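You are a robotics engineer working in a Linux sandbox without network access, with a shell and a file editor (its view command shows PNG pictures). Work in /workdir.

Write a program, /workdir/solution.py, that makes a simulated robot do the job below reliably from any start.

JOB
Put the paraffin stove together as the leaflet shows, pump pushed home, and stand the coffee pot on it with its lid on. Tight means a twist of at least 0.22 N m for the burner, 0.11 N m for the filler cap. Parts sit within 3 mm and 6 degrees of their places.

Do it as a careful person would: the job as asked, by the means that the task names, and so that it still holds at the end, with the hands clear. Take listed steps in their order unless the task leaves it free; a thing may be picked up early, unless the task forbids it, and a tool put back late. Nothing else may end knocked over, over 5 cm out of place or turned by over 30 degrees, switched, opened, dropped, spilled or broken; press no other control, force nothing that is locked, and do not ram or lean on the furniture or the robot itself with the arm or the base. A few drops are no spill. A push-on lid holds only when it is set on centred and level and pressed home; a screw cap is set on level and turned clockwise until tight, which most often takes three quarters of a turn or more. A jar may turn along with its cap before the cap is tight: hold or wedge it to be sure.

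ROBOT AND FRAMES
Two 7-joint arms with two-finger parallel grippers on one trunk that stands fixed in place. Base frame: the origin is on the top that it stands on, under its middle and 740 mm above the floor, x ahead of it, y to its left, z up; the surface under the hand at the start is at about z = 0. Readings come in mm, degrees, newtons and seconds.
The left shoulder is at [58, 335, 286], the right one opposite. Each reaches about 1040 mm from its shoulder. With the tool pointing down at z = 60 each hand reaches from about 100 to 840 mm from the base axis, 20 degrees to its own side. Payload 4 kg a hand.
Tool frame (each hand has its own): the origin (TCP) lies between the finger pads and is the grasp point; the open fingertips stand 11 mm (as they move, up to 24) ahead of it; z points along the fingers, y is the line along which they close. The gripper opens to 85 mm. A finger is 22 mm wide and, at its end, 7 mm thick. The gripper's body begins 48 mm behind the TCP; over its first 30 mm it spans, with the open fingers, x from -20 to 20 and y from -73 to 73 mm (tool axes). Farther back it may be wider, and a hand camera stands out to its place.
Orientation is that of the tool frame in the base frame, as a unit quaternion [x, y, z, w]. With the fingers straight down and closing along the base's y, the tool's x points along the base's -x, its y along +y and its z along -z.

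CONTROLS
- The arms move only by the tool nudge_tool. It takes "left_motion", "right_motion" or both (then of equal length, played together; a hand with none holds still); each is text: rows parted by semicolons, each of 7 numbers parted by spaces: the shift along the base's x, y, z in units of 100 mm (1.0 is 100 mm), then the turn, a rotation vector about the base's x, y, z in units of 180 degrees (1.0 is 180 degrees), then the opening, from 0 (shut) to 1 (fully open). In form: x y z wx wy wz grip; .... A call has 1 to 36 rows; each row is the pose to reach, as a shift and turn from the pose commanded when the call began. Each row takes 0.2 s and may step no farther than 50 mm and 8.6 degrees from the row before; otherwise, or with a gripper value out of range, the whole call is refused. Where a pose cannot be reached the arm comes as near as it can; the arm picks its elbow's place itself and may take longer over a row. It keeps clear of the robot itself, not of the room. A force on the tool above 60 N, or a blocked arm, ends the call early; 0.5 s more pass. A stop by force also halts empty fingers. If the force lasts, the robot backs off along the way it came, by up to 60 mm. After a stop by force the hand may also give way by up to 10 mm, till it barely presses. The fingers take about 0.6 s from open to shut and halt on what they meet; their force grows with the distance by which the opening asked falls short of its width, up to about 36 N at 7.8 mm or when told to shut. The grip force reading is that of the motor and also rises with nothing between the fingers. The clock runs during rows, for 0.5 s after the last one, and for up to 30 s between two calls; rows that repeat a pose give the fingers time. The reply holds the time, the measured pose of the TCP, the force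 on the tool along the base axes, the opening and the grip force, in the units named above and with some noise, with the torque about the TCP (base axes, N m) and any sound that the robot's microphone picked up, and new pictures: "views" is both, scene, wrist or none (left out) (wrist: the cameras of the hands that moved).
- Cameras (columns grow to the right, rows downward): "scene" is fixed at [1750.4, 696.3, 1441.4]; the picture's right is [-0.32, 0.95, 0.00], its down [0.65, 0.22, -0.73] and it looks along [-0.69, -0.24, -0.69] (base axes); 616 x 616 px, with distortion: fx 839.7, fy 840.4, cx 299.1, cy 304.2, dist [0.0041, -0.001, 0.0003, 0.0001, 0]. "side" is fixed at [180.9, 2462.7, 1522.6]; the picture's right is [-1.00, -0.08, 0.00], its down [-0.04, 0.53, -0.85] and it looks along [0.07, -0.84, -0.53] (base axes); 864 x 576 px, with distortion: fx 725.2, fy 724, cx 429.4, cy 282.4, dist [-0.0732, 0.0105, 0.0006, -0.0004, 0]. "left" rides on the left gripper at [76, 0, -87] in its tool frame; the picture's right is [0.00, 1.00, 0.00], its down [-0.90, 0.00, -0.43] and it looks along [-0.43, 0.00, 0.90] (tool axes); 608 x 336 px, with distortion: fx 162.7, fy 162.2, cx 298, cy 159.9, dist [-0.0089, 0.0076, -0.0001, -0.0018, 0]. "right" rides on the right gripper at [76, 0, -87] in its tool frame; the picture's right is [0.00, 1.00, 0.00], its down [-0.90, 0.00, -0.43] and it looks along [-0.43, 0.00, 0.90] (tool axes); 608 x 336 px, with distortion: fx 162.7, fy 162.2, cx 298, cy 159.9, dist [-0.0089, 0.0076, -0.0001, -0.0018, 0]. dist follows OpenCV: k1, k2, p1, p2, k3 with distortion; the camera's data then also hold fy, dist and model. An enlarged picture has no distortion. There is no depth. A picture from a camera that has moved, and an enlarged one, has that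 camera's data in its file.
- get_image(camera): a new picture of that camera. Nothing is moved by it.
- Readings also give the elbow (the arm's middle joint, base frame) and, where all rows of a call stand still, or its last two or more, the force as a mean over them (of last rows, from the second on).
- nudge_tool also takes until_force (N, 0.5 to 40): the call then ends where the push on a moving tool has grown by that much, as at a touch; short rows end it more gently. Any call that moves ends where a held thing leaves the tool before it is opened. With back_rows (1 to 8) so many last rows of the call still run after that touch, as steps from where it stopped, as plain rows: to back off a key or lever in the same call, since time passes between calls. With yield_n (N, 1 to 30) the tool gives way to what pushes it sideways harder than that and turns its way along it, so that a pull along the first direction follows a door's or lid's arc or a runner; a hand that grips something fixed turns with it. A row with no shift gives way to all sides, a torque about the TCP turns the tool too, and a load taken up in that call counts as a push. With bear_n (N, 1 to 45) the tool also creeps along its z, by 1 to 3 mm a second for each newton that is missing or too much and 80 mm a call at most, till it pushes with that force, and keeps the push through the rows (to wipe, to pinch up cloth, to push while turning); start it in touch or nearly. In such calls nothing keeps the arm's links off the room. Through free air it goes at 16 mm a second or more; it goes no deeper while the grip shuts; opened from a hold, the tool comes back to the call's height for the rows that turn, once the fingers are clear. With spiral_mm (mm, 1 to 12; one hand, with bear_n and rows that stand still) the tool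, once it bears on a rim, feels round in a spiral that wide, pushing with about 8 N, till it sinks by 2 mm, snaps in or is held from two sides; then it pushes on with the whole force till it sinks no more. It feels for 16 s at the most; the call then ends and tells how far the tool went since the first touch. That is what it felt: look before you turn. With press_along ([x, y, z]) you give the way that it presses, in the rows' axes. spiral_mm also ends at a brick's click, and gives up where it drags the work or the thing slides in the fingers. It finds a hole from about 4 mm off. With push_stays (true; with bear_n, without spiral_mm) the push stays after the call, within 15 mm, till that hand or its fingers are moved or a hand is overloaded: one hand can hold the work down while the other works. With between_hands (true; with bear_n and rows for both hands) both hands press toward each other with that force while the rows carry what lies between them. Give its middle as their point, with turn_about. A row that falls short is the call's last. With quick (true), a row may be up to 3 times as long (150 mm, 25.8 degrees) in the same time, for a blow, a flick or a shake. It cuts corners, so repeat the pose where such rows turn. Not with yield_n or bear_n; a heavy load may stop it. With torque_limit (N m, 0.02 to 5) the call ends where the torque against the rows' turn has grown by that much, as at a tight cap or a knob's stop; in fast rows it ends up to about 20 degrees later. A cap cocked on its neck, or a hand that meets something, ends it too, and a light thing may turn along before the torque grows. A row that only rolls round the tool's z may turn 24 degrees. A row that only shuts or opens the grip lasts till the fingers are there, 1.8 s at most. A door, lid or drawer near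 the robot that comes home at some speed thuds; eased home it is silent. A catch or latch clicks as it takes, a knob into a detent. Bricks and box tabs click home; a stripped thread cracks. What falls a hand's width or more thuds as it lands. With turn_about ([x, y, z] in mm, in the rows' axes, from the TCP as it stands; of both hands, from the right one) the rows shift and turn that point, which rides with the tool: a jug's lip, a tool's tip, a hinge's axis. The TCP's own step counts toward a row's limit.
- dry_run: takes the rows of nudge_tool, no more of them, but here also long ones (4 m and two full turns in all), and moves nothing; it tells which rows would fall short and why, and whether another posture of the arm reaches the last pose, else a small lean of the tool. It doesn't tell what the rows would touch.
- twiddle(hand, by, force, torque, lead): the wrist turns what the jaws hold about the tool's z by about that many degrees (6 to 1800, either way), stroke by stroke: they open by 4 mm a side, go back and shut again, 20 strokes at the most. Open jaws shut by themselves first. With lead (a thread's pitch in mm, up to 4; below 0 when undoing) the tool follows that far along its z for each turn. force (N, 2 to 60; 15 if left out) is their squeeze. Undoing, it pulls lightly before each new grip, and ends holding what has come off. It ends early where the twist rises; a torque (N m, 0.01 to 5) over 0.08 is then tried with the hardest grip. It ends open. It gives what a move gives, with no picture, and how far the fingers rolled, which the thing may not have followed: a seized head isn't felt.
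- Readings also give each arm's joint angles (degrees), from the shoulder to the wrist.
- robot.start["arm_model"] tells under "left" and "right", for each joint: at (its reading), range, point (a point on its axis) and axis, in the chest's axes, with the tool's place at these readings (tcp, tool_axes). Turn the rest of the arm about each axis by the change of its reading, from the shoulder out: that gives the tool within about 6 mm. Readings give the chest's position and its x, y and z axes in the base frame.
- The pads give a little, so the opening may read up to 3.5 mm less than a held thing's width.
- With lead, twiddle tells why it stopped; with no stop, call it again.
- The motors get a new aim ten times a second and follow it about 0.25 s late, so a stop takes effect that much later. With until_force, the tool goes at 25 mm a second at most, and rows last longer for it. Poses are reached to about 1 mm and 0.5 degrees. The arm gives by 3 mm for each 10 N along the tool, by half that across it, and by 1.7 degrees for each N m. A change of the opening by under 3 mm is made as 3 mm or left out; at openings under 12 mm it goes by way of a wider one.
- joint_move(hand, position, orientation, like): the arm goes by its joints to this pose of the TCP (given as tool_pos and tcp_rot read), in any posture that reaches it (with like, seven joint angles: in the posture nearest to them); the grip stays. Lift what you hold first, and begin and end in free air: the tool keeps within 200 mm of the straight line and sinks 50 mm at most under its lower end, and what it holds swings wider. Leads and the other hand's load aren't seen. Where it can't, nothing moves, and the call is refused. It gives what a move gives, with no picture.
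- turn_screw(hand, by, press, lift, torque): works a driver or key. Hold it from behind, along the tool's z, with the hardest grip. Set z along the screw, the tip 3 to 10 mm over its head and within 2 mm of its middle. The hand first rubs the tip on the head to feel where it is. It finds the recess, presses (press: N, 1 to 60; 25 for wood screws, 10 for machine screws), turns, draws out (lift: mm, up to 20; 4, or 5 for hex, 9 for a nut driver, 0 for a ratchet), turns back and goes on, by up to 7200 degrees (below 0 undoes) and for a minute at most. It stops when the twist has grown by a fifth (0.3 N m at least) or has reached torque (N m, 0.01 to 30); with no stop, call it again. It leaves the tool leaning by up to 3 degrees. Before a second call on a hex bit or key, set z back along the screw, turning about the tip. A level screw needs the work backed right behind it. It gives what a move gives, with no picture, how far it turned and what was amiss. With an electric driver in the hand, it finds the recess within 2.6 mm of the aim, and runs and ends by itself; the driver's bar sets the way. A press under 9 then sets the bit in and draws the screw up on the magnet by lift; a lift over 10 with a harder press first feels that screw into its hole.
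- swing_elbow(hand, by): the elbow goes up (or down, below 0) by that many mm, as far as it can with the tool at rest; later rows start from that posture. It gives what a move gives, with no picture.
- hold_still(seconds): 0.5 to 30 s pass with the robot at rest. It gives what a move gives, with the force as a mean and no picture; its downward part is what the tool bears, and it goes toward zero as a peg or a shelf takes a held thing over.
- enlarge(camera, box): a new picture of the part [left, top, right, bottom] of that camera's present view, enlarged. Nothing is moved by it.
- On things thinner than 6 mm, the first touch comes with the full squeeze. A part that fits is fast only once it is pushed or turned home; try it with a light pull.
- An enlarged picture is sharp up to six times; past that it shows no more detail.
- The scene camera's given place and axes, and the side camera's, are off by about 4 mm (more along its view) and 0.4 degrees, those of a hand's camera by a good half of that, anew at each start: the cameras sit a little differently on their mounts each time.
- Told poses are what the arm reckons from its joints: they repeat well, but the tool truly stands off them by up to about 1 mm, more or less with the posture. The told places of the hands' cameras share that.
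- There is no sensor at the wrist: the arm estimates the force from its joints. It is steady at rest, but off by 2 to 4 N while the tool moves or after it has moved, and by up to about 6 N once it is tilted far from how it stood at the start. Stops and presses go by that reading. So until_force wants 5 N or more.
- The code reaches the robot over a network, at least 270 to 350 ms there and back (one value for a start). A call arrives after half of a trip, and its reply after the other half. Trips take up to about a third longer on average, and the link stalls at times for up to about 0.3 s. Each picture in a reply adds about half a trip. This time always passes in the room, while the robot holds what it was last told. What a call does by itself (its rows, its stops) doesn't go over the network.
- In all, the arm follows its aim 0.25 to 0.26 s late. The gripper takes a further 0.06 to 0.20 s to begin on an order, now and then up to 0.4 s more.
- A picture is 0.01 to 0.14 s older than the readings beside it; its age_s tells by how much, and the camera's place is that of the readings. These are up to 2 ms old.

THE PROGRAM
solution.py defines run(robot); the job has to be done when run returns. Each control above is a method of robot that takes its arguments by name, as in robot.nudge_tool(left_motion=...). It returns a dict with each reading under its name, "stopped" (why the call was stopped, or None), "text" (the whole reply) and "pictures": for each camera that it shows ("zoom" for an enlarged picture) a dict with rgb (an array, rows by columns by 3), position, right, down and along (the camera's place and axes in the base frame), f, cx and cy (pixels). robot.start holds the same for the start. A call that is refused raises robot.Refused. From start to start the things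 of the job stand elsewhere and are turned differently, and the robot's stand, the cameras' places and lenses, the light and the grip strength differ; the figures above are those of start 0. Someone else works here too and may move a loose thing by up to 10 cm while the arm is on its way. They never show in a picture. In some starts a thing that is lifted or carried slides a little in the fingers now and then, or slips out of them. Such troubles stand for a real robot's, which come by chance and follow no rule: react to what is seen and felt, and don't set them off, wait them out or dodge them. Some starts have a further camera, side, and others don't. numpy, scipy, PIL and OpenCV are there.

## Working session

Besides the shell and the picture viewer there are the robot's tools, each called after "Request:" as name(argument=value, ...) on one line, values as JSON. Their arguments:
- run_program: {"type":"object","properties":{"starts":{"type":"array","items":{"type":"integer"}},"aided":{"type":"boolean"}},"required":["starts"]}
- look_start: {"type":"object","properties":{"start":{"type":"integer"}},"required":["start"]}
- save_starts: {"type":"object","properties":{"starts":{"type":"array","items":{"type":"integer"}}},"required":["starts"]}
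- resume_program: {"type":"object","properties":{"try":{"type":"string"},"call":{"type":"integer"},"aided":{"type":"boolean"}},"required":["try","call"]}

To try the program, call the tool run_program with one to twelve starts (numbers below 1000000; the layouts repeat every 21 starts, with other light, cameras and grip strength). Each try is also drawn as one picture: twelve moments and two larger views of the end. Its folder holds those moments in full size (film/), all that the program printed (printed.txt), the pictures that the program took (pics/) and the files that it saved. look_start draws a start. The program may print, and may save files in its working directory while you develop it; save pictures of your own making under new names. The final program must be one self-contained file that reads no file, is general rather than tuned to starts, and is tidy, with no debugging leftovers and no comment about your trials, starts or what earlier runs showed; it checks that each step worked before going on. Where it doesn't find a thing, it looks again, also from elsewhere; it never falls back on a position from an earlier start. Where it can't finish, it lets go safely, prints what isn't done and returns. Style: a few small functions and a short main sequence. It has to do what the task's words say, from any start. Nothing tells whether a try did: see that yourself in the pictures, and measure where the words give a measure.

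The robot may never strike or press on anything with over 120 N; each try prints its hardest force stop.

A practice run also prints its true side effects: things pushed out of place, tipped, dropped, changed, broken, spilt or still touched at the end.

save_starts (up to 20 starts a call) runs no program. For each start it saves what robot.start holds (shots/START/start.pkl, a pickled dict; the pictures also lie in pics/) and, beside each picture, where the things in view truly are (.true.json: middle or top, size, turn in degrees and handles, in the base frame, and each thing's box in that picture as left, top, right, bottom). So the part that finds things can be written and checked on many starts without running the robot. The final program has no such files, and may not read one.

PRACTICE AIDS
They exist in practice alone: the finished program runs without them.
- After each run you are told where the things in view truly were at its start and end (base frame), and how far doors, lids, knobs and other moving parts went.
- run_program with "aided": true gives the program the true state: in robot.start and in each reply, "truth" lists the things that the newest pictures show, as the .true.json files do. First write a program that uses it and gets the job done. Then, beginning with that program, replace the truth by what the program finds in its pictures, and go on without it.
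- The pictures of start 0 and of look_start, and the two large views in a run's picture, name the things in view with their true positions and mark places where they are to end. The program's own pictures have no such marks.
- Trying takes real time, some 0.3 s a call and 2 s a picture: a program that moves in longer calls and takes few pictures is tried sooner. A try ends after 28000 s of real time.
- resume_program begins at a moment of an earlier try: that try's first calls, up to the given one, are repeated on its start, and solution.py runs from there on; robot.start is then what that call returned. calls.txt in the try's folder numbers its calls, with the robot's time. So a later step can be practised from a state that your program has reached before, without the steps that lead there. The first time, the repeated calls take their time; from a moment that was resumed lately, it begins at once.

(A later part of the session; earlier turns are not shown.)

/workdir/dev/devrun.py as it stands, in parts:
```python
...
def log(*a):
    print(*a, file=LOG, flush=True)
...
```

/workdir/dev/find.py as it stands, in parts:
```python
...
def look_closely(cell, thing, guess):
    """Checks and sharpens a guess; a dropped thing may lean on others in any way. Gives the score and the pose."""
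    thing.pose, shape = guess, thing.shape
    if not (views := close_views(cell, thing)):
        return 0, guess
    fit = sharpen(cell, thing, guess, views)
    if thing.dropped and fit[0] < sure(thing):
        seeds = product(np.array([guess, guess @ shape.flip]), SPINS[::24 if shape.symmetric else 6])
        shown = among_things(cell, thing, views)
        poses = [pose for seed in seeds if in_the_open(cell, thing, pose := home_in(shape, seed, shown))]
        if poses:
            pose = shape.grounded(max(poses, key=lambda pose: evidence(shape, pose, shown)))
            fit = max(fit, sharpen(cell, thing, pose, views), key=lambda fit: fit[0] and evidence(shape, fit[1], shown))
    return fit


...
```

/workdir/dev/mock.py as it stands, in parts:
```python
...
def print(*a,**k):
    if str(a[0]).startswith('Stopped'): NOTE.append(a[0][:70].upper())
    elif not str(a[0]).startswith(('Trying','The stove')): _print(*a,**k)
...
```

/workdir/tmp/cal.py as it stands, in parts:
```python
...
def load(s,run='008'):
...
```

View /workdir/runs/028_start111/fit001_cal.jpg

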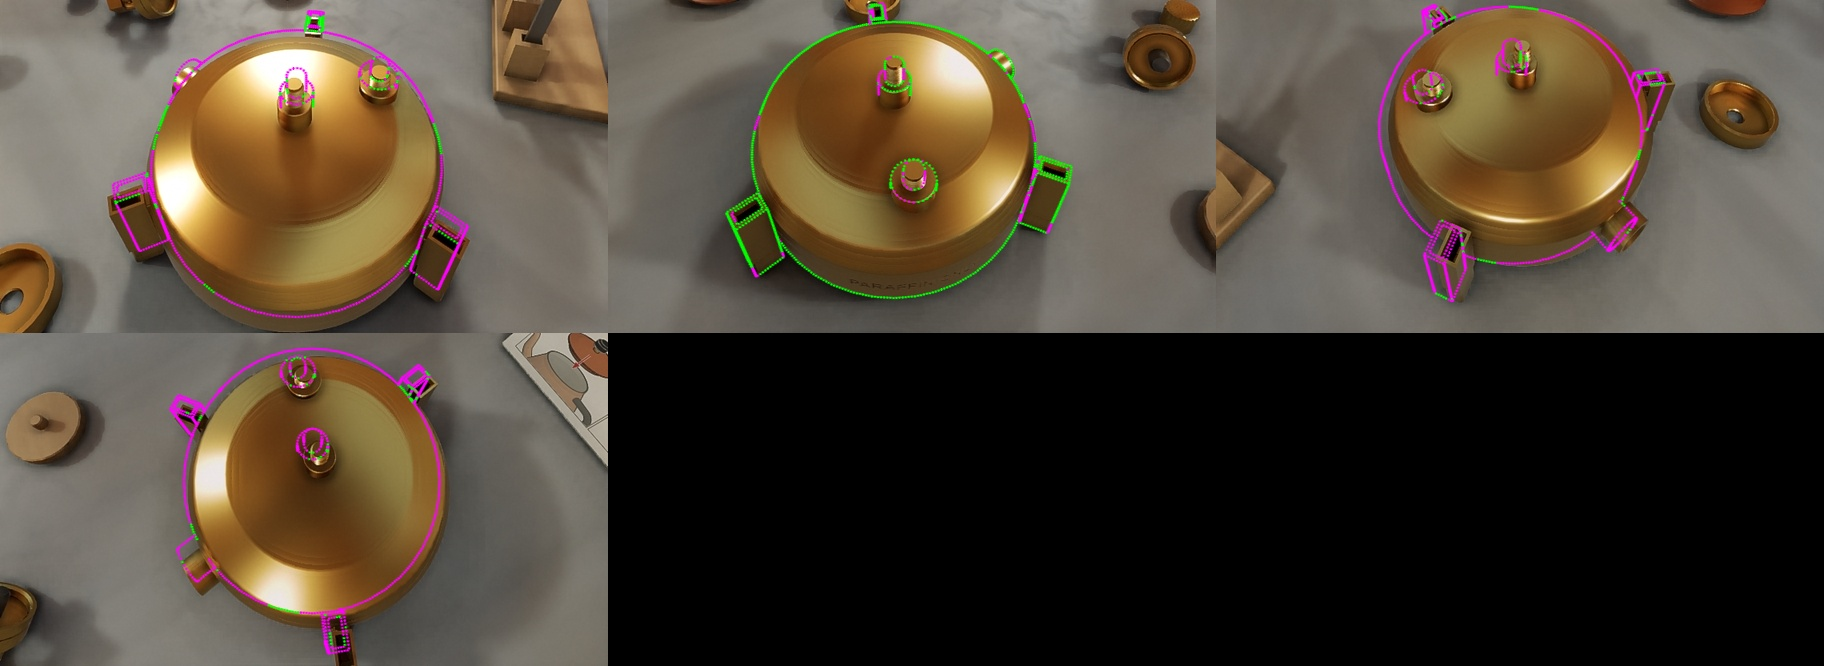

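```bash
cd /workdir && python3 tmp/drops.py 028_start105 028_start106 028_start107 028_start108 028_start109 028_start110 028_start112 028_start118 | cut -c1-600; echo; grep -n "missed the pump" runs/028_start118/log.txt | head
```

```text
===== 028_start105
* leg [623 324 262 ]: T(661 284 17 72) d L31.7g127spot R3.3g10 OK
* leg [533 259 354 ]: L2.1g9 T(533 260 159 3) OK
* ring [649 506 154 ]: T(653 509 5 0) L0.5g0 OK
* pot [ 80 -131 161 ]: T(9 -122 46 0) d L0.7g27 OK
===== 028_start106
* pump [219 -75 80 ]: T(231 -38 17 79) L2.4g9
* pump slipped: L2.3g9 T(397 83 78 71) !tank is not where it was d !pump has slid in fingers !there is no room to put pump down !there is no room to put pump down !there is no room to put pump down !there is no room to put pump down GIVEUP pump the pump could not be fitted
* leg [446 396 277 ]: L6.4g0 T(443 393 159 3) OK
* leg [471 346 253 ]: T(549 367 29 70) d L37.6g78over !left hand missed leg !left hand missed leg !left hand missed leg !left hand missed leg !left hand missed leg !left hand missed leg L37.4g76
* leg slipped: GIVEUP leg the leg could not be fitted
* lid [558 196 203 ]: T(557 198 21 0) L1.3g2 OK
===== 028_start107
* pump [707 331 80 ]: T(708 336 22 97) L3.3g9 OK
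* leg [341 140 182 ]: T(270 112 9 71) R40.9g49over M33.3 !leg has slid in fingers !there is no room to put leg down !there is no room to put leg down !there is no room to put leg down !there is no room to put leg down !there is no room to put leg down !there is no room to put leg down GIVEUP leg the leg could not be fitted
* lid [549 492 137 ]: T(567 508 21 0) L1.1g2
* lid slipped: T(573 535 81 0) OK
===== 028_start108
* pump [572 169 72 ]: T(562 154 11 87) L1.9g9 OK
* ring [444 -93 218 ]: T(442 -93 5 0) L0.5g0
* ring slipped: R2.8g11 T(457 38 145 72) OK
* pot [652 558 176 ]: T(710 427 46 0) d L0.7g135 OK
* lid [447 433 81 ]: T(447 432 21 0) L0.5g0 OK
===== 028_start109
* pump [643 242 78 ]: T(632 240 11 89) L1.7g9 OK
* leg [155 11 188 ]: L0.4g9 T(154 10 159 3) OK
* leg [215 89 265 ]: T(184 109 28 88) R32.6g18 !leg has slid in fingers !leg didn't go in !leg didn't go in !leg didn't go in !leg didn't go in !leg didn't go in !leg didn't go in GIVEUP leg the leg could not be fitted
* lid [376 378 116 ]: T(391 369 21 0) L1.0g0 OK
===== 028_start110
* leg [609 232 261 ]: T(641 173 13 75) d L31.7g127spot L3.3g10 OK
* leg [573 199 251 ]: T(610 147 11 94) d L37.9g78over !left hand missed leg L38.0g118over M27.9 OK
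* pot [ 85 -144 107 ]: T(129 -104 46 0) L0.7g108 !pot didn't go in !pot didn't go in OK
* lid [ 247 -113 244 ]: T(248 -112 21 0) L0.5g0 OK
===== 028_start112
* leg [460 296 284 ]: L1.3g9 T(458 298 159 4) OK
* ring [348 568 127 ]: T(350 565 5 0) L0.6g0
* ring slipped: T(352 561 5 0) OK
* lid [ 488 -141 81 ]: T(477 -146 21 0) R0.5g0 OK
===== 028_start118
* leg [288 123 196 ]: T(287 180 32 84) L1.1g9 OK
* leg [384 123 212 ]: T(287 159 28 88) L0.9g11 OK

232:!!!! FAILED the left hand missed the pump
```

```bash
cd /workdir && grep -n "######" runs/028_start118/log.txt; sed -n '205,420p' runs/028_start118/log.txt | grep -v "enlarge\|^#0 T\|joint_move" | sed -E 's/ypr//g; s/  */ /g' | cut -c1-190 | head -90
```

```text
213:###### pump
483:###### leg
522:###### leg
581:###### leg
1054:###### leg
1087:###### leg
1149:###### lid
1228:###### lid
1291:###### lid
1354:###### lid
1417:###### lid
1480:###### lid
1543:###### lid
1606:###### lid
 votes [1.31 0.15 0.07 0.05]
 located small cap 0.65 [731.79 -70.09 -0.01] [9.87 0. 0. ] moved [ 0.71 1.05 -0. ] [-0.05 -0. 0. ] [0.65 0.65 0.65 0.65]
trouble 14.0
###### pump
plan pump left 9.6 grasp 13 first 6.3 None
 located pump 0.48 [780.09 -26.75 20.68] [-72.55 74.81 -94.88] moved [-0.08 -2.36 0.81] [-0.14 1.23 -0.34] [0.48 0.48 0.36 0.34]
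#156 t=488.7 nudge_tool L p=[818.2, 13.7, 96.8] F=[0.0, -1.0, -1.2] T=[-0.19, -0.2, 0.09] w=33.5 g=0.0 
#157 t=489.9 nudge_tool L p=[834.0, 10.4, 71.5] F=[0.5, -1.3, -2.0] T=[-0.12, 0.0, 0.18] w=33.5 g=0.1 
 located pump 0.46 [780.09 -27.59 19.77] [-72.68 74.79 -95.16] moved [ 1.09 -0.51 -0.29] [-0.01 0.04 -0.15] [0.46 0.46 0.32 0.46]
#159 t=491.7 nudge_tool L p=[834.2, 9.5, 70.3] F=[1.2, -0.9, -2.9] T=[-0.13, 0.01, 0.15] w=33.5 g=0.0 
#160 t=494.3 nudge_tool {'until_force': 12} L p=[853.2, 6.7, 36.4] F=[-1.2, 0.8, 0.7] T=[-0.4, -0.11, -0.05] w=33.5 g=0.7 
#161 t=496.2 nudge_tool L p=[821.5, 11.3, 95.3] F=[-0.2, -1.1, -2.5] T=[-0.06, -0.16, -0.03] w=33.5 g=0.0 
!!!! FAILED the left hand missed the pump
#162 t=497.5 nudge_tool L p=[821.7, 11.3, 95.1] F=[-0.3, -1.0, -2.6] T=[-0.07, -0.18, -0.05] w=47.7 g=0.1 
#163 t=499.4 nudge_tool L p=[790.2, 16.8, 157.8] F=[-0.1, -0.3, -3.3] T=[-0.22, -0.19, 0.08] w=47.7 g=0.1 
#165 t=503.9 nudge_tool L p=[660.3, 82.0, 499.7] F=[0.6, -0.6, -1.9] T=[-0.1, -0.06, 0.1] w=85.2 g=0.1 
detect pump
 votes [0 0 0 0]
detect pump
 votes [0.12 0.07 0.06 0.05]
 located pump 0.10 [ 229.58 -168.35 9.22] [117.31 10.77 87.92] moved [-0.18 -0.78 -0.28] [ 0.33 0.09 -0.88] [0.1 0.1 0.08 0.09]
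detect pump
 votes [0.1 0.05 0.05 0.03]
 refused [-129. 3. 0. 45. 18. 11. -141.] [-168. 15. 0. 47. -12. -35. -168.]
 located pump 0.15 [-87.86 -0.78 29.04] [-168.58 65.9 -145.69] moved [-16.91 20.41 -3.57] [ 4.81 23.22 10.06] [0.1 0.15 0.15 0.13]
 refused [-137. 33. -1. 103. 32. 68. 39.] [-137. 20. 0. 57. 34. 116. 70.]
 refused [-137. 26. -0. 80. 33. 92. 55.] [-137. 20. 0. 57. 34. 116. 70.]
 refused [-137. 26. -0. 80. 33. 92. 55.] [-137. 23. -0. 69. 33. 104. 62.]
 refused [-137. 24. -0. 74. 33. 98. 59.] [-137. 23. -0. 69. 33. 104. 62.]
```

```bash
cd /workdir && cat runs/02[4-8]_*/log.txt | grep -o "q=\[[^]]*\]" | awk -F, '{print $4+0}' | sort -n | uniq -c | head -24 | tr '\n' ';'; echo; grep -n "#15[3-9] \|#160 " runs/028_start118/log.txt | cut -c1-250; python3 - <<'E'
import pickle,glob
s=pickle.load(open(sorted(glob.glob('/workdir/shots/*/start.pkl'))[0],'rb'))
print(s['arm_model']['left']['range'])
E
grep -h "fall short\|fell short\|short of" runs/02[5-8]_*/log.txt | cut -c1-260 | head
```

```text
      2 13;      1 14;      1 15;      1 21;      1 22;      1 23;      1 25;      7 26;      2 27;      1 28;      4 29;    111 30;     26 31;      9 32;      8 33;     15 34;     15 35;     17 36;     12 37;     21 38;     14 39;     35 40;     19 41;     28 42;
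217:#153 t=483.8 joint_move  L p=[695.5, 222.9, 414.3] F=[-0.3, -0.3, -1.7] T=[-0.17, -0.1, 0.12] w=85.2 g=0.1 q=[12, 30, 1, 50, 4, 76, -27] 
218:#154 t=486.4 joint_move  L p=[818.7, 13.7, 97.2] F=[0.4, -0.9, -1.4] T=[-0.16, -0.18, 0.08] w=85.2 g=0.0 q=[26, 65, 2, 42, 9, 47, -56] 
219:#155 t=None enlarge {'camera': 'left', 'box': [190, 130, 403, 247]} 
221:#156 t=488.7 nudge_tool  L p=[818.2, 13.7, 96.8] F=[0.0, -1.0, -1.2] T=[-0.19, -0.2, 0.09] w=33.5 g=0.0 
222:#157 t=489.9 nudge_tool  L p=[834.0, 10.4, 71.5] F=[0.5, -1.3, -2.0] T=[-0.12, 0.0, 0.18] w=33.5 g=0.1 
223:#158 t=None enlarge {'camera': 'left', 'box': [173, 137, 420, 274]} 
225:#159 t=491.7 nudge_tool  L p=[834.2, 9.5, 70.3] F=[1.2, -0.9, -2.9] T=[-0.13, 0.01, 0.15] w=33.5 g=0.0 
226:#160 t=494.3 nudge_tool {'until_force': 12} L p=[853.2, 6.7, 36.4] F=[-1.2, 0.8, 0.7] T=[-0.4, -0.11, -0.05] w=33.5 g=0.7 
[[-175.0, 175.0], [-126.0, 126.0], [-175.0, 175.0], [2.0, 145.0], [-175.0, 175.0], [-117.0, 117.0], [-175.0, 175.0]]
```

```bash
cd /workdir && awk '/>>>> DROP pump/{f=1} f{print} /GIVE UP pump/{exit}' runs/028_start106/log.txt | grep -v "enlarge\|joint_move" | sed -E 's/ypr//g; s/  */ /g; s/ T=\[[^]]*\]//' | cut -c1-170 | head -120
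```

```text
>>>> DROP pump from [219. -75. 80.]
#190 t=560.0 nudge_tool L p=[207.6, -112.1, 97.6] F=[-0.1, -0.5, -0.5] w=29.6 g=0.2 
#0 T pump plunger 231 -38 17 79 0
#0 T pump rest 220 -70 11 0 0
#191 t=562.3 hold_still {'seconds': 1.5} 
#192 t=563.7 nudge_tool L p=[207.6, -112.1, 97.5] F=[-0.1, -0.6, -0.4] w=0.0 g=22.0 
!!!! FAILED the pump was let fall
#193 t=565.2 nudge_tool L p=[207.6, -112.1, 97.5] F=[0.0, -0.6, -0.5] w=14.0 g=0.0 
#194 t=567.0 nudge_tool L p=[207.6, -111.8, 167.5] F=[-1.6, -0.1, 0.4] w=14.0 g=0.0 
 located pump 0.23 [244.99 -28.32 15.12] [ 77.44 82.81 -174.01] moved [ 4.88 11.02 -1.89] [-0.56 7.17 1.54] [0.2 0.19 0.23 0.21]
 located pump 0.47 [245.97 3.73 8.23] [-176.96 62.6 -65.33] moved [ 0.01 0.01 -0. ] [ 0.35 -0.01 0.01] [0.47 0.47 0.46 0.46]
###### pump
plan pump left 2.4 grasp 9 first 0.9 None
#203 t=602.8 nudge_tool L p=[275.5, -58.1, 163.0] F=[-1.8, -1.3, -1.0] w=85.2 g=0.1 
 located pump 0.45 [246.62 3.76 8.86] [-163.4 71.35 -52.86] moved [-0.8 0.41 -0.12] [-0.04 -0.07 -0.06] [0.45 0.45 0.31 0.33]
#206 t=611.9 nudge_tool L p=[244.3, -68.6, 107.9] F=[-0.6, -0.6, 0.8] w=33.5 g=0.0 
#207 t=612.9 nudge_tool L p=[236.3, -71.7, 81.4] F=[-1.0, -0.1, -0.9] w=34.0 g=0.0 
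 located pump 0.47 [246.48 3.61 9.17] [-163. 71.14 -52.58] moved [-0.23 -0.15 0.25] [-0.09 -0.23 -0.1 ] [0.47 0.47 0.29 0.33]
#209 t=614.6 nudge_tool L p=[237.6, -71.7, 81.8] F=[-1.4, -0.1, -1.1] w=34.0 g=0.1 
#210 t=617.3 nudge_tool {'until_force': 12} L p=[223.7, -74.9, 42.2] F=[-1.1, -0.9, 0.3] w=34.0 g=0.2 
#0 T pump plunger 229 -37 17 82 0
#0 T pump rest 218 -70 11 0 0
#211 t=618.7 nudge_tool L p=[224.1, -75.4, 42.8] F=[-1.3, -1.2, 2.4] w=19.6 g=26.9 
#0 T stove tank 276 81 52 0 0
#0 T pump plunger 231 -38 16 84 0
#0 T pump rest 212 -69 11 0 0
#212 t=620.8 nudge_tool L p=[224.4, -74.9, 102.8] F=[-0.4, -0.3, -1.3] w=19.2 g=27.1 
#0 T pump plunger 229 -38 71 77 0
#0 T pump rest 212 -70 11 0 0
#0 T pump plunger 230 -37 128 77 0
#0 T pump plunger 426 81 135 89 0
#0 T pump plunger 426 81 62 89 0
 located tank 0.44 [279.21 80.18 0.2 ] [-0.12 0. 0. ] moved [-0.79 0.18 0.2 ] [-0.12 0. 0. ] [0.44 0.44 0.44 0.37]
 located pump 0.54 [378.77 80.54 60.84] [-8.78 88.51 -8.34] moved [ 8.56 0.24 -2.28] [-0.04 -1.37 0.23] [0.24 0.54 0.35 0.38]
#222 t=641.3 nudge_tool L p=[470.8, 80.0, 62.5] F=[-1.1, 0.0, -0.3] w=19.2 g=27.3 
#0 T pump plunger 428 80 39 90 0
#0 T pump plunger 427 81 38 90 0
 located tank 0.41 [278.98 80.34 0.03] [-0.09 0. 0. ] moved [-0.23 0.16 -0.17] [0.02 0. 0. ] [0.41 0.41 0.31 0.36]
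 located pump 0.62 [380.51 79.99 38.16] [-134.26 89.76 -134.33] moved [ 0.4 0.33 -0.25] [0.05 0.04 0.05] [0.62 0.62 0.39 0.32]
#227 t=645.8 nudge_tool L p=[466.1, 79.8, 63.0] F=[-1.3, 0.0, -0.1] w=19.2 g=26.6 
#0 T pump plunger 423 80 39 90 0
#228 t=648.3 nudge_tool {'until_force': 9} L p=[442.9, 79.4, 62.6] F=[-0.5, -0.1, 0.0] w=19.2 g=26.1 
#0 T pump plunger 400 80 38 90 0
#229 t=649.6 nudge_tool R p=[405.3, -36.0, 159.9] F=[0.1, 1.8, 1.5] w=24.4 g=0.0 
#233 t=657.3 nudge_tool R p=[181.7, 79.8, 105.0] F=[0.9, -1.9, 2.0] w=24.4 g=0.0 
#234 t=659.9 nudge_tool {'until_force': 12} R p=[181.6, 79.9, 62.6] F=[1.3, 0.9, 0.0] w=24.4 g=0.1 
#235 t=661.4 nudge_tool R p=[181.7, 80.1, 63.0] F=[1.6, 0.5, 0.4] w=10.4 g=27.1 
#0 T stove tank 276 80 52 0 0
#236 t=662.6 nudge_tool {'until_force': 20} L p=[435.5, 79.5, 62.8] F=[-0.9, -1.1, 0.4] w=0.0 g=21.3 stopped in row 3 (left hand): the held thing left the tool; the comma
#0 T pump plunger 396 81 31 100 0
!!!! FAILED the pump slipped out of the fingers
#237 t=663.9 nudge_tool L p=[435.5, 79.4, 62.8] F=[-0.7, -1.3, 0.3] w=14.0 g=0.1 
#238 t=665.6 nudge_tool L p=[437.4, 79.5, 133.1] F=[-1.0, -1.2, -0.9] w=14.0 g=0.0 
#239 t=666.9 nudge_tool R p=[181.7, 80.2, 63.0] F=[1.6, 0.9, 0.1] w=24.4 g=0.1 
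#240 t=668.7 nudge_tool R p=[181.8, 80.3, 133.8] F=[0.8, 0.2, -0.2] w=24.4 g=0.1 
 located pump 0.46 [349.26 79.41 38.56] [-151.43 79.12 -152.52] moved [-0.29 -0.08 4. ] [-5.07 9.5 -1.46] [0.22 0.45 0.4 0.46]
###### pump
plan pump left 2.3 grasp 9 first 0.8 None
#255 t=706.9 nudge_tool L p=[364.0, 29.6, 181.5] F=[-0.3, -0.7, -0.2] w=84.8 g=0.2 
 located pump 0.47 [347.36 80.49 38.16] [127.95 70.92 129.05] moved [ 0.97 0.88 -1.8 ] [0.09 2.12 0.77] [0.47 0.47 0.49 0.3 ]
#258 t=714.4 nudge_tool L p=[448.9, 57.9, 107.1] F=[0.5, -0.8, 1.1] w=33.2 g=0.0 
#259 t=715.6 nudge_tool L p=[444.3, 66.0, 76.1] F=[-0.6, -0.9, 1.7] w=33.2 g=0.0 
 located pump 0.59 [345.88 80.99 37.16] [127.24 71.25 128.51] moved [ 1.37 0.17 -1.23] [-0.11 -0.39 0.13] [0.59 0.59 0.59 0.57]
#261 t=717.4 nudge_tool L p=[442.5, 66.7, 76.2] F=[-0.4, -1.6, 1.2] w=33.2 g=0.0 
#262 t=720.1 nudge_tool {'until_force': 12} L p=[434.6, 77.4, 35.9] F=[-1.2, 0.2, 0.5] w=33.2 g=0.1 
#263 t=721.3 nudge_tool L p=[434.7, 77.2, 36.3] F=[-0.9, 0.1, 0.7] w=22.4 g=26.9 
#264 t=723.6 nudge_tool L p=[434.1, 77.0, 96.1] F=[-0.8, -0.8, -3.8] w=22.4 g=26.7 
#0 T stove tank 278 85 66 9 1
#0 T pump plunger 397 83 78 71 0
#0 T stove tank 290 95 89 26 -2
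#0 T pump plunger 401 86 134 54 0
#0 T stove tank 323 85 86 29 2
#0 T pump plunger 435 82 130 54 0
#0 T stove tank 311 80 61 11 4
#0 T pump plunger 431 82 67 74 0
#0 T pump plunger 431 82 66 74 0
 located tank 0.12 [292.97 79.65 0.12] [4.38 0. 0. ] moved [13.99 -0.67 0.09] [ 4.47 0. -0. ] [0.09 0.11 0.12 0.12]
!!!! FAILED the tank is not where it was
#274 t=743.9 nudge_tool L p=[554.0, 80.1, 87.8] F=[0.0, -0.9, -3.5] w=22.4 g=26.9 
#0 T stove tank 397 78 61 11 5
#0 T pump plunger 518 81 67 74 0
#0 T coffee pot lid 484 121 21 0 0
#0 T stove tank 524 42 52 0 -9
#0 T pump plunger 558 69 254 21 0
#0 T large burner cap 407 40 14 0 0
#0 T coffee pot lid 547 199 21 0 0
#0 T stove leaflet 703 -43 133 0 0
#0 T pump plunger 488 103 458 18 0
#0 T pump plunger 488 103 457 18 0
#278 t=755.0 nudge_tool R p=[404.2, -37.3, 499.6] F=[1.7, -0.4, 0.6] w=85.2 g=0.0 
#0 T pump plunger 489 103 457 18 0
#0 T pump plunger 488 103 457 18 0
#0 T pump plunger 274 150 435 20 0
#0 T pump plunger 275 150 435 20 0
#0 T pump plunger 523 206 510 1 0
#0 T pump plunger 523 206 509 1 0
#0 T pump plunger 523 206 510 1 0
#0 T pump plunger 377 358 545 0 0
#0 T pump plunger 378 358 545 0 0
#0 T pump plunger 325 501 545 2 0
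#0 T pump plunger 216 604 545 2 0
#0 T pump plunger 217 603 545 2 0
detect tank
 votes [1.46 0.79 0.79 0.23]
#0 T pump plunger 504 427 397 26 0
#0 T pump plunger 533 56 218 47 0
#0 T pump plunger 533 57 217 47 0
#0 T pump plunger 520 25 218 47 0
#0 T pump plunger 541 35 220 44 0
#0 T pump plunger 507 41 218 47 0
#0 T pump plunger 508 41 217 47 0
#0 T pump plunger 491 60 208 24 0
 fits [0.46 0.38 0.31 0.63 0.63 0.63 0.63 0.63 0.63]
 mount [-0.98 -0.86 5.97] [ 0.22 -0.03 -0.1 ] tank [526.64 40.6 -0.01] [-8.73 0. 0. ] 0.63 8
#0 T pump plunger 493 438 398 11 0
#0 T pump plunger 219 606 541 2 0
#0 T pump plunger 219 606 540 2 0
#0 T pump plunger 219 606 541 2 0
#0 T pump plunger 219 606 540 2 0
 fits [0.61 0.61 0.2 0.61 0.61 0.24 0.61 0.61 0.2 ]
```

```bash
cd /workdir && cat > tmp/seg.sh <<'E'
# seg.sh run from-regex nth lines
awk -v p="$2" -v n="$3" '$0~p{c++} c>=n{print}' runs/$1/log.txt | grep -v "enlarge\|joint_move" | sed -E 's/ypr//g; s/  */ /g; s/ T=\[[^]]*\]//; s/ t=[0-9.]*//; s/nudge_tool //; s/\[ /[/g; s/ moved .*\] \[/ [/' | cut -c1-150 | head -$4
E
sh tmp/seg.sh 028_start106 ">>>> DROP leg" 2 62; ls runs/028_start106/fit*leg* | tail -32 | tr '\n' ' ' | sed 's#runs/028_start106/##g'
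```

```text
>>>> DROP leg from [471. 346. 253.]
#459 L p=[450.7, 341.0, 335.8] F=[-1.4, -0.3, 0.0] w=14.0 g=0.0 heard: thud
#0 T stove leg 549 367 29 70 -174
#460 hold_still {'seconds': 1.5} 
#0 T stove leg 546 370 9 95 122
#461 L p=[450.7, 340.9, 335.7] F=[-1.4, -0.1, -0.1] w=0.0 g=22.1 
!!!! FAILED the leg was let fall
 located leg 0.22 [455.76 323.41 51.77] [-148.57 -2.84 -1.2 ] [0.08 0.18 0.22 0.18]
 located leg 0.40 [446.34 289.55 208.37] [-168.15 -2.46 179.46] [0.4 0.39 0.35 0.39]
#470 L p=[399.3, 388.6, 499.9] F=[-1.6, 0.5, 0.6] w=85.2 g=0.1 
detect leg
 votes [1.27 0.93 0.56 0.53]
 located leg 0.53 [463.14 348.98 15.61] [121.39 -2.47 95.01] [0.35 0.52 0.53 0.44]
 located leg 0.56 [463.13 348.74 15.75] [121.71 0.82 95.03] [0.56 0.56 0.46 0.43]
 located leg 0.44 [605.68 436.4 1.19] [121.5 -1.02 -85. ] [0.44 0.45 0.45 0.44]
 located leg 0.58 [463.58 349.14 15.74] [121.36 -2.28 94.96] [0.58 0.58 0.46 0.43]
###### leg
plan leg left 37.6 grasp 78 first 12.2 over
 located leg 0.64 [463.42 349.29 16.2 ] [121.2 -5.53 93.03] [0.64 0.64 0.41 0.41]
#551 L p=[536.5, 388.9, 102.1] F=[-1.5, -0.7, 0.2] w=24.0 g=0.2 
#552 L p=[533.5, 384.2, 77.2] F=[-2.2, 0.9, 0.1] w=24.0 g=0.2 
 located leg 0.67 [463.23 349.14 16.42] [121.15 -5.71 93.15] [0.67 0.67 0.42 0.41]
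#554 L p=[533.8, 384.7, 77.2] F=[-1.0, 0.6, -0.2] w=24.0 g=0.1 
#555 {'until_force': 12} L p=[529.1, 386.5, 35.1] F=[-0.6, 0.2, 1.0] w=24.0 g=0.0 
#556 L p=[529.5, 386.6, 35.8] F=[0.5, 0.5, 2.4] w=0.0 g=17.0 
#0 T stove leg 544 373 9 95 120
#557 L p=[529.2, 386.6, 34.9] F=[-0.5, -0.1, 1.7] w=24.0 g=0.0 
#0 T stove leg 466 296 99 3 -166
#0 T stove leg 537 382 9 95 117
#558 L p=[536.2, 382.4, 105.0] F=[-3.3, 0.0, 0.9] w=24.0 g=0.0 
!!!! FAILED the left hand missed the leg
#559 L p=[536.0, 382.5, 104.5] F=[-3.2, 0.1, 0.9] w=38.0 g=0.1 
#560 L p=[542.7, 379.3, 174.7] F=[-0.3, 0.4, 0.5] w=38.0 g=0.1 
 located leg 0.59 [452.84 367.74 16.16] [116.46 -1.22 95.15] [0.2 0.59 0.32 0.28]
###### leg
plan leg left 37.6 grasp 78 first 12.2 over
#570 L p=[559.7, 318.9, 190.3] F=[-0.7, 0.0, 1.2] w=85.2 g=0.0 
 located leg 0.64 [452.78 368.02 16.65] [116.29 -4.61 93.35] [0.64 0.64 0.53 0.39]
#575 L p=[528.2, 403.0, 101.8] F=[-3.6, 0.1, 0.3] w=23.6 g=0.0 
#576 L p=[525.9, 398.8, 77.3] F=[-0.9, 0.1, 0.4] w=23.6 g=0.1 
 located leg 0.65 [452.73 368.02 16.61] [116.07 -6.82 92.93] [0.65 0.65 0.43 0.41]
#578 L p=[526.0, 395.6, 77.4] F=[-1.7, -0.7, 0.4] w=23.6 g=0.1 
 located leg 0.65 [452.71 368.03 16.66] [116.04 -7.78 92.58] [0.65 0.65 0.41 0.4 ]
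#580 L p=[526.1, 395.4, 77.9] F=[-1.9, 0.1, 0.0] w=23.6 g=0.1 
#581 {'until_force': 12} L p=[521.7, 398.8, 35.6] F=[-0.7, 0.2, -0.4] w=23.6 g=0.1 
#582 L p=[521.8, 398.8, 36.4] F=[-0.5, 0.2, -0.3] w=0.0 g=17.7 
#0 T stove leg 535 385 9 95 115
#0 T stove leg 568 90 102 1 51
#583 L p=[521.7, 398.8, 36.2] F=[-1.0, 0.3, -0.3] w=24.0 g=0.1 
#0 T stove leg 534 385 9 95 114
#584 L p=[529.0, 391.6, 105.5] F=[-0.7, -0.4, -0.1] w=24.0 g=0.1 
!!!! FAILED the left hand missed the leg
#585 L p=[529.1, 391.6, 105.3] F=[-1.2, -0.3, -0.3] w=38.0 g=0.1 
#586 L p=[536.0, 384.2, 174.6] F=[-0.9, -0.4, -0.2] w=38.0 g=0.1 
 located leg 0.57 [450. 374.61 16.15] [114.32 -1.73 95.13] [0.27 0.57 0.53 0.57]
 located leg 0.61 [449.99 374.65 16.18] [114.32 -1.5 95.18] [0.61 0.61 0.48 0.44]
###### leg
plan leg left 37.6 grasp 78 first 12.2 over
#596 L p=[558.6, 300.6, 178.7] F=[-0.7, 1.3, -0.2] w=85.2 g=0.0 
 located leg 0.64 [449.92 374.76 16.68] [114.13 -4.36 93.53] [0.64 0.64 0.4 0.47]
#601 L p=[526.5, 406.1, 101.8] F=[-1.5, -0.1, 0.4] w=23.2 g=0.1 
#602 L p=[523.4, 403.5, 77.0] F=[-2.2, -0.7, 0.8] w=23.2 g=0.1 
fit059_leg.jpg fit060_leg.jpg fit061_leg.jpg fit062_leg.jpg fit063_leg.jpg fit064_leg.jpg fit065_leg.jpg fit066_leg.jpg fit067_leg.jpg fit068_leg.jpg fit069_leg.jpg fit070_leg.jpg fit071_leg.jpg fit072_leg.jpg fit073_leg.jpg fit074_leg.jpg fit075_leg.jpg fit076_leg.jpg fit077_leg.jpg fit078_leg.jpg fit079_leg.jpg fit080_leg.jpg fit081_leg.jpg fit082_leg.jpg fit083_leg.jpg fit084_leg.jpg fit085_leg.jpg fit086_leg.jpg fit087_leg.jpg fit089_leg.jpg fit091_leg.jpg fit093_leg.jpg 
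```

```bash
cd /workdir && sh tmp/seg.sh 028_start107 ">>>> DROP leg" 1 52; echo ======; sh tmp/seg.sh 028_start109 ">>>> DROP leg" 2 90
```

```text
>>>> DROP leg from [341. 140. 182.]
#266 L p=[358.6, 152.9, 264.7] F=[-0.8, 0.0, -0.2] w=14.0 g=0.0 heard: thud
#0 T stove leg 270 112 9 71 25
#267 hold_still {'seconds': 1.5} 
#0 T stove leg 273 113 7 71 21
#268 L p=[358.6, 152.9, 264.7] F=[-0.8, 0.0, -0.2] w=0.0 g=16.8 
!!!! FAILED the leg was let fall
#269 L p=[358.6, 152.9, 264.7] F=[-0.7, 0.0, -0.2] w=14.0 g=0.1 
#270 L p=[356.1, 155.0, 335.3] F=[1.5, -0.3, -1.3] w=14.0 g=0.0 
 located leg 0.15 [356.52 142.32 -5.77] [18.35 2.87 7.39] [0.05 0.14 0.15 0.14]
 located leg 0.57 [309.36 230.26 177.16] [-56.63 -2.55 -179.25] [0.57 0.54 0.57 0.53]
###### leg
plan leg right 40.9 grasp 49 first 15.8 over
#282 R p=[319.4, 59.6, 250.1] F=[-0.2, 2.8, 0.6] w=84.8 g=0.0 
 located leg 0.59 [315.7 222.1 176.26] [-44.48 -0.49 -179.33] [0.54 0.58 0.59 0.51]
#286 R p=[359.0, 154.7, 173.5] F=[-2.9, 1.0, 1.1] w=17.6 g=0.1 
#287 R p=[360.6, 177.5, 160.4] F=[0.1, -0.7, 1.8] w=18.0 g=0.0 
 located leg 0.69 [302.61 236.38 177.13] [-43.64 -0.49 -179.33] [0.62 0.69 0.68 0.64]
#289 R p=[348.7, 192.7, 162.0] F=[0.3, 0.0, 0.3] w=18.0 g=0.0 
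 located leg 0.63 [303.61 236.35 177.16] [-44.21 -0.49 -179.33] [0.63 0.6 0.63 0.63]
#291 R p=[349.3, 191.5, 162.3] F=[-0.6, 1.2, 0.9] w=18.0 g=0.0 
#292 R p=[348.8, 192.5, 160.8] F=[-0.2, 1.0, 1.8] w=18.0 g=0.1 
#293 {'until_force': 12} R p=[320.1, 221.3, 148.0] F=[-0.1, -0.5, 2.0] w=18.0 g=0.2 
#294 R p=[320.2, 221.3, 147.9] F=[0.5, -1.5, 2.6] w=4.0 g=16.7 
#0 T stove leg 295 246 99 3 -44
#0 T stove leg 260 209 99 3 -42
#0 T leg stand 265 205 23 0 0
#295 R p=[320.0, 221.5, 207.5] F=[-0.4, -0.1, -1.9] w=4.0 g=18.0 
#0 T stove leg 295 247 132 2 -44
#0 T stove leg 261 210 99 3 -41
#0 T leg stand 265 206 23 0 0
#296 R p=[320.4, 220.3, 208.2] F=[-0.7, 0.5, -1.4] w=4.0 g=17.9 
#0 T stove leg 295 246 133 2 -44
meeting 33.3 25.1 [479. -136.22 302.89] [-120. 15. 75.]
#0 T stove leg 297 246 445 2 -44
#0 T stove leg 356 69 476 52 -78
 refused [10. 31. 0. 86. 84. 104. 112.] [-17. 22. 0. 123. 97. 108. 137.]
#0 T stove leg 376 -6 511 78 -98
#0 T stove leg 395 -80 548 104 -118
#0 T stove leg 273 113 7 71 21
#0 T stove leg 396 -79 332 104 -118
#303 L p=[291.3, 560.7, 594.0] F=[0.6, 1.4, -0.3] w=18.0 g=0.1 
#0 T stove leg 395 -79 332 104 -118
 located leg 0.35 [485.06 -123.72 306.59] [-99.42 19.18 80.98] [0.26 0.35 0.35 0.34]
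!!!! FAILED the leg has slid in the fingers
###### leg
!!!! FAILED there is no room to put the leg down
###### leg
!!!! FAILED there is no room to put the leg down
###### leg
!!!! FAILED there is no room to put the leg down
###### leg
======
>>>> DROP leg from [215. 89. 265.]
#390 L p=[229.9, 79.0, 348.5] F=[-0.2, -1.2, -1.5] w=13.9 g=0.0 heard: thud
#0 T stove leg 184 109 28 88 -36
#0 T leg stand 189 48 23 0 0
#391 hold_still {'seconds': 1.5} 
#392 L p=[229.9, 79.0, 348.4] F=[-0.1, -1.1, -1.5] w=0.0 g=32.5 
!!!! FAILED the leg was let fall
 located leg 0.11 [234.83 73.92 16.8 ] [-34.08 -1.71 -1.88] [0.11 0.1 0.12 0.11]
 located leg 0.52 [116.99 153.44 56.9 ] [123.81 87.45 157.27] [0.52 0.52 0.48 0.49]
###### leg
plan leg right 32.6 grasp 18 first 16.7 None
#406 R p=[153.9, 32.6, 266.8] F=[-0.2, 1.6, 0.1] w=85.3 g=0.0 
 located leg 0.68 [116.48 153.6 58.16] [144.12 86.74 177.45] [0.68 0.6 0.67 0.65]
#412 R p=[280.6, 43.3, 140.2] F=[0.0, 0.5, 0.7] w=17.7 g=0.0 
#413 R p=[270.0, 52.4, 115.2] F=[-0.6, 1.6, 0.5] w=17.7 g=0.1 
 located leg 0.65 [117.05 153.75 57.99] [156.77 85.55 -169.8 ] [0.65 0.65 0.63 0.62]
#415 R p=[271.6, 52.5, 111.0] F=[0.5, -0.2, -0.1] w=17.7 g=0.2 
 located leg 0.62 [116.9 153.53 58.77] [165.45 84. -161.15] [0.62 0.62 0.6 0.62]
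#417 R p=[273.9, 52.9, 107.4] F=[0.9, 2.3, 0.1] w=17.7 g=0.0 
#418 R p=[272.3, 53.4, 107.1] F=[1.2, -0.3, 0.2] w=17.7 g=0.1 
 located leg 0.63 [117.45 153.34 58.91] [169.93 83.42 -156.66] [0.63 0.61 0.59 0.64]
#420 R p=[273.0, 53.9, 106.4] F=[-0.8, 1.7, -0.8] w=17.7 g=0.1 
#421 {'until_force': 12} R p=[251.2, 66.2, 71.9] F=[-0.1, 1.3, -0.1] w=17.7 g=0.1 
#422 R p=[251.6, 66.2, 72.0] F=[0.1, 1.5, 0.0] w=4.1 g=37.0 
#0 T stove leg 184 109 28 88 0
#423 R p=[251.7, 65.3, 132.3] F=[0.0, 0.9, -1.0] w=4.1 g=37.3 
#0 T stove leg 184 108 88 88 8
#0 T stove leg 185 107 256 88 14
#0 T stove leg 276 -79 149 130 109
#0 T stove leg 356 -40 102 1 -180
#0 T stove leg 452 16 102 1 60
#0 T stove leg 477 -138 225 176 121
#0 T stove leg 477 -138 180 176 121
#0 T stove leg 477 -138 180 176 120
 located tank 0.52 [418.56 -40.84 -0.48] [0.07 0. 0. ] [0.52 0.52 0.52 0.36]
 located leg 0.59 [466.74 -119.62 98.47] [-59.72 -4.04 -0.04] [0.53 0.58 0.55 0.59]
!!!! FAILED the leg has slid in the fingers
#434 R p=[451.2, -93.2, 285.4] F=[-0.6, -1.0, -1.5] w=4.1 g=36.8 
#0 T stove leg 477 -138 210 176 120
###### leg
#0 T stove leg 477 -144 176 180 120
 located tank 0.55 [420.62 -39.59 -0.19] [0.13 0. 0. ] [0.55 0.55 0.43 0.55]
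 located leg 0.67 [464.3 -120.82 96.24] [-60.17 0.58 0.01] [0.67 0.67 0.67 0.64]
#447 R p=[454.5, -99.1, 222.5] F=[-0.2, -2.5, 2.6] w=4.1 g=36.8 
#0 T stove leg 478 -140 144 180 120
#0 T stove leg 478 -140 145 180 120
 located tank 0.54 [420.32 -39.88 0.04] [0.16 0. 0. ] [0.54 0.54 0.38 0.38]
 located leg 0.65 [465. -118.39 64.22] [-59.54 -0.13 -0.04] [0.45 0.64 0.65 0.64]
#452 R p=[455.9, -100.1, 218.4] F=[-0.5, -2.0, 1.9] w=4.1 g=37.0 
#0 T stove leg 479 -141 140 180 120
#0 T stove leg 356 -40 102 1 -180
#0 T stove leg 452 16 102 1 60
#453 {'until_force': 9} R p=[455.8, -99.4, 210.3] F=[-0.3, -1.9, 1.1] w=4.1 g=36.8 stopped in row 9 (right hand): the force on the tool changed by as 
#0 T stove leg 479 -140 132 180 120
 lowered 31.93
#454 R p=[455.6, -99.6, 219.3] F=[-0.6, -2.6, 0.1] w=4.1 g=36.6 
#0 T stove leg 479 -140 141 179 120
#455 R p=[457.4, -100.4, 219.1] F=[-1.6, -1.7, 0.6] w=4.1 g=37.6 
#0 T stove leg 481 -140 140 179 120
#456 {'until_force': 9} R p=[457.6, -99.9, 218.0] F=[-0.2, -1.3, 0.2] w=4.1 g=36.8 stopped in row 5 (right hand): the force on the tool changed by as 
#0 T stove leg 481 -140 139 179 120
 lowered 39.63
#457 R p=[458.0, -99.5, 219.1] F=[-0.8, -2.4, 0.3] w=4.1 g=37.0 
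#0 T stove leg 481 -140 141 180 120
#458 R p=[457.4, -97.7, 219.3] F=[-2.1, -1.3, 0.6] w=4.1 g=37.2 
#0 T stove leg 481 -138 141 180 120
#459 {'until_force': 9} R p=[457.0, -97.6, 218.3] F=[0.0, -1.7, 0.9] w=4.1 g=36.8 stopped in row 5 (right hand): the force on the tool changed by as m
#0 T stove leg 481 -138 140 180 120
 lowered 39.93
#460 R p=[456.5, -99.3, 218.5] F=[-0.7, -1.8, 0.2] w=4.1 g=36.7 
#0 T stove leg 480 -140 140 180 120
#0 T stove leg 356 -40 102 1 -180
#0 T stove leg 452 16 102 1 60
#461 R p=[455.3, -98.6, 219.3] F=[-1.1, -1.6, -0.2] w=4.1 g=36.8 
#0 T stove leg 478 -139 141 180 120
#462 {'until_force': 9} R p=[454.4, -98.7, 210.1] F=[-0.5, -1.6, 2.0] w=4.1 g=37.3 stopped in row 8 (right hand): the force on the tool changed by as 
#0 T stove leg 478 -140 132 180 120
 lowered 31.73
#463 R p=[455.1, -97.8, 219.4] F=[0.5, -1.5, 0.1] w=4.1 g=36.9 
#464 R p=[454.1, -100.1, 219.3] F=[-1.0, -2.3, -0.3] w=4.1 g=37.2 
#0 T stove leg 477 -141 141 180 120
#465 {'until_force': 9} R p=[454.7, -99.4, 210.3] F=[-0.7, -3.2, -0.1] w=4.1 g=37.8 stopped in row 9 (right hand): the force on the tool changed by as
#0 T stove leg 478 -141 132 180 120
 lowered 31.93
#466 R p=[453.9, -99.8, 219.5] F=[-0.8, -1.5, -0.5] w=4.1 g=36.8 
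#467 R p=[454.5, -101.0, 219.1] F=[-0.7, -2.9, 0.3] w=4.1 g=37.0 
#0 T stove leg 478 -142 141 180 120
#468 {'until_force': 9} R p=[454.6, -100.2, 210.7] F=[-0.2, -2.6, 0.2] w=4.1 g=36.9 stopped in row 9 (right hand): the force on the tool changed by as
 lowered 32.33
#469 R p=[454.9, -102.7, 219.2] F=[0.3, -1.7, -1.1] w=4.1 g=37.3 
```

```bash
cd /workdir && sh tmp/seg.sh 028_start110 ">>>> DROP pot" 1 150 | grep -v "stove leg\|stove tank" | cut -c1-125 | awk 'NR<48 || NR>100'; grep -h evidence runs/028_*/log.txt | head -40 | tr '\n' ';' | sed 's/   evidence//g'
```

```text
>>>> DROP pot from [85. -144. 107.]
#614 L p=[113.8, -111.6, 143.1] F=[0.5, 2.1, -2.3] w=12.9 g=0.2 
#0 T copper coffee pot 129 -104 46 0 127
#615 hold_still {'seconds': 1.5} 
#616 L p=[113.8, -111.6, 143.0] F=[0.5, 2.3, -2.1] w=0.0 g=24.6 
!!!! FAILED the pot was let fall
#617 L p=[113.8, -111.6, 142.9] F=[0.5, 2.3, -2.1] w=14.1 g=0.1 
#618 L p=[97.7, -129.6, 208.8] F=[0.1, 2.9, -0.7] w=14.1 g=0.0 
 located pot 0.08 [98.9 -135.69 0.01] [-23.8 0. 0. ] [0.03 0.08 0.08 0.08]
 located pot 0.48 [129.38 -104.28 -0. ] [126.46 0. 0. ] [0.48 0.48 0.47 0.37]
###### pot
plan pot left 0.7 grasp 108 first 0.3 None
#625 L p=[89.3, -144.4, 269.7] F=[0.6, 2.3, -2.3] w=84.7 g=0.1 
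 located pot 0.56 [128.49 -104.51 1.71] [126.63 0. 0. ] [0.56 0.56 0.57 0.43]
#630 L p=[145.1, -92.9, 147.2] F=[1.8, 1.4, 1.3] w=18.2 g=0.0 
#631 L p=[152.0, -87.9, 122.3] F=[-0.4, 2.6, 0.3] w=18.2 g=0.1 
 located pot 0.60 [128.37 -104.67 1.59] [126.62 0. 0. ] [0.6 0.6 0.6 0.59]
#633 L p=[151.8, -87.4, 122.6] F=[-0.2, 2.3, 0.1] w=18.2 g=0.2 
#634 {'until_force': 12} L p=[163.1, -78.8, 83.0] F=[0.0, 2.0, 0.0] w=18.2 g=0.0 
#635 L p=[162.8, -78.7, 82.8] F=[0.3, 1.5, 0.2] w=3.0 g=27.0 
#0 T copper coffee pot 130 -103 46 0 127
#636 L p=[163.1, -79.0, 143.4] F=[0.5, 0.8, -5.3] w=3.0 g=26.8 
#0 T copper coffee pot 131 -103 107 0 127
#0 T copper coffee pot 132 -103 264 0 127
#0 T copper coffee pot 293 12 268 0 172
#0 T copper coffee pot 368 174 272 0 -142
#0 T copper coffee pot 369 174 272 0 -142
 located tank 0.63 [370.08 172.5 0.08] [-141.69 -0. 0. ] [0.63 0.63 0.63 0.57]
 located pot 0.36 [369.56 175.84 228.25] [-142.69 1.04 -1.73] [0.36 0.36 0.37 0.36]
#648 L p=[343.4, 205.9, 275.1] F=[0.3, 2.6, -2.9] w=3.0 g=26.5 
#0 T copper coffee pot 370 173 240 2 -141
#0 T copper coffee pot 369 172 240 2 -141
#0 T copper coffee pot 369 173 240 2 -141
#0 T copper coffee pot 369 172 240 2 -141
 located tank 0.63 [370.06 172.67 0.02] [-141.92 -0. 0. ] [0.63 0.63 0.63 0.55]
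 located pot 0.39 [370.22 172.91 195.64] [-141.4 0.1 -0.22] [0.39 0.39 0.34 0.36]
#653 L p=[343.4, 205.9, 271.5] F=[0.1, 2.0, -3.9] w=3.0 g=26.8 
#0 T copper coffee pot 369 172 236 2 -141
#654 {'until_force': 9} L p=[343.6, 205.9, 268.9] F=[0.3, 1.9, -2.7] w=3.0 g=27.3 stopped in row 4 (left hand): the force on 
#0 T pot ring 370 172 181 0 0
#0 T copper coffee pot 370 172 234 2 -141
 lowered 3.59
#655 L p=[343.6, 206.2, 270.9] F=[1.3, 1.3, -6.2] w=3.0 g=26.8 
#0 T copper coffee pot 370 173 236 2 -141
#656 L p=[345.3, 206.3, 270.7] F=[-0.3, 1.2, -5.8] w=3.0 g=27.1 
#0 T copper coffee pot 372 173 236 2 -141
#657 {'until_force': 9} L p=[345.4, 206.5, 268.9] F=[0.4, 2.3, -2.9] w=3.0 g=26.9 stopped in row 4 (left hand): the force on 
 located pot 0.38 [370.65 172.04 228.44] [-141.56 -0.15 0.17] [0.38 0.38 0.39 0.35]
#686 L p=[344.0, 207.0, 275.3] F=[-0.5, 2.7, -2.8] w=3.0 g=26.6 
#0 T copper coffee pot 370 173 240 2 -142
#0 T copper coffee pot 370 173 241 2 -142
 located tank 0.59 [370.57 173.14 -0.19] [-142.67 -0. 0. ] [0.59 0.59 0.59 0.59]
 located pot 0.40 [370.55 173.06 196.56] [-142.65 -0.01 0.04] [0.4 0.4 0.36 0.28]
#691 L p=[344.1, 206.8, 270.3] F=[-1.2, 1.1, -3.1] w=3.0 g=27.3 
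#0 T copper coffee pot 370 173 235 2 -142
#692 {'until_force': 9} L p=[344.3, 207.0, 268.7] F=[0.8, 1.9, -1.8] w=3.0 g=26.8 stopped in row 4 (left hand): the force on 
#0 T copper coffee pot 370 173 234 2 -142
 lowered 4.13
#693 L p=[344.1, 207.4, 270.0] F=[1.8, 0.8, -3.9] w=3.0 g=27.5 
#0 T copper coffee pot 370 173 235 2 -142
#694 L p=[345.8, 207.5, 270.2] F=[0.2, 1.3, -4.4] w=3.0 g=26.9 
#0 T copper coffee pot 371 174 235 2 -142
#695 {'until_force': 9} L p=[346.3, 207.3, 268.9] F=[0.3, 1.6, -2.7] w=3.0 g=26.6 stopped in row 4 (left hand): the force on 
#0 T copper coffee pot 372 173 234 2 -142
 lowered 4.33
#696 L p=[345.2, 206.7, 269.8] F=[1.5, 2.0, -4.2] w=3.0 g=26.9 
#0 T copper coffee pot 371 173 235 2 -142
#697 L p=[344.4, 208.5, 270.1] F=[0.0, 1.0, -5.2] w=3.0 g=26.7 
#0 T copper coffee pot 370 175 235 2 -142
#698 {'until_force': 9} L p=[344.3, 208.8, 268.9] F=[0.2, 2.4, -2.5] w=3.0 g=27.2 stopped in row 4 (left hand): the force on 
#0 T copper coffee pot 370 175 234 2 -142
 lowered 4.33
#699 L p=[344.9, 208.4, 269.8] F=[1.0, 2.8, -3.6] w=3.0 g=27.0 
#0 T copper coffee pot 371 174 235 2 -142
#700 L p=[343.3, 208.6, 269.5] F=[1.9, 2.1, -3.5] w=3.0 g=26.6 
#0 T copper coffee pot 369 174 235 2 -142
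#701 {'until_force': 9} L p=[343.4, 208.6, 268.8] F=[1.4, 1.2, -1.2] w=3.0 g=26.8 stopped in row 4 (left hand): the force on 
#0 T copper coffee pot 369 175 234 2 -142
 lowered 4.23
#702 L p=[343.2, 209.2, 270.1] F=[1.1, 1.5, -3.2] w=3.0 g=26.5 
#0 T copper coffee pot 369 175 235 2 -142
#703 L p=[342.1, 207.1, 270.1] F=[0.8, 2.7, -3.8] w=3.0 g=26.6 
#0 T copper coffee pot 368 173 235 2 -142
#704 {'until_force': 9} L p=[342.2, 207.4, 268.8] F=[-0.5, 1.7, -1.9] w=3.0 g=26.9 stopped in row 4 (left hand): the force on
#0 T copper coffee pot 368 173 234 2 -142
 lowered 4.23
#705 L p=[341.0, 207.0, 269.5] F=[-0.1, 1.7, -4.7] w=3.0 g=27.4 
#0 T copper coffee pot 367 173 235 2 -142
#706 L p=[342.1, 204.6, 270.3] F=[0.2, 2.0, -4.1] w=3.0 g=26.8 
#0 T copper coffee pot 368 171 235 2 -142
#707 L p=[343.6, 205.4, 270.4] F=[0.1, 1.2, -5.4] w=3.0 g=26.8 
#0 T copper coffee pot 369 171 235 2 -142
#708 {'until_force': 9} L p=[344.0, 205.6, 268.7] F=[0.6, 1.3, -3.5] w=3.0 g=27.2 stopped in row 4 (left hand): the force on 
#0 T pot ring 370 174 181 0 0
 1.0 680 70; 1.0 175 148; 1.0 158 133; 1.0 476 271; 1.0 842 802; 1.0 227 197; 1.0 209 180; 1.0 -318 -356; 0.3 722 448; 0.3 295 255; 0.3 279 251; 1.0 553 474; 1.0 714 243; 1.0 274 241; 1.0 250 229; 1.0 807 203; 1.0 267 235; 1.0 245 226; 1.0 566 526;
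```

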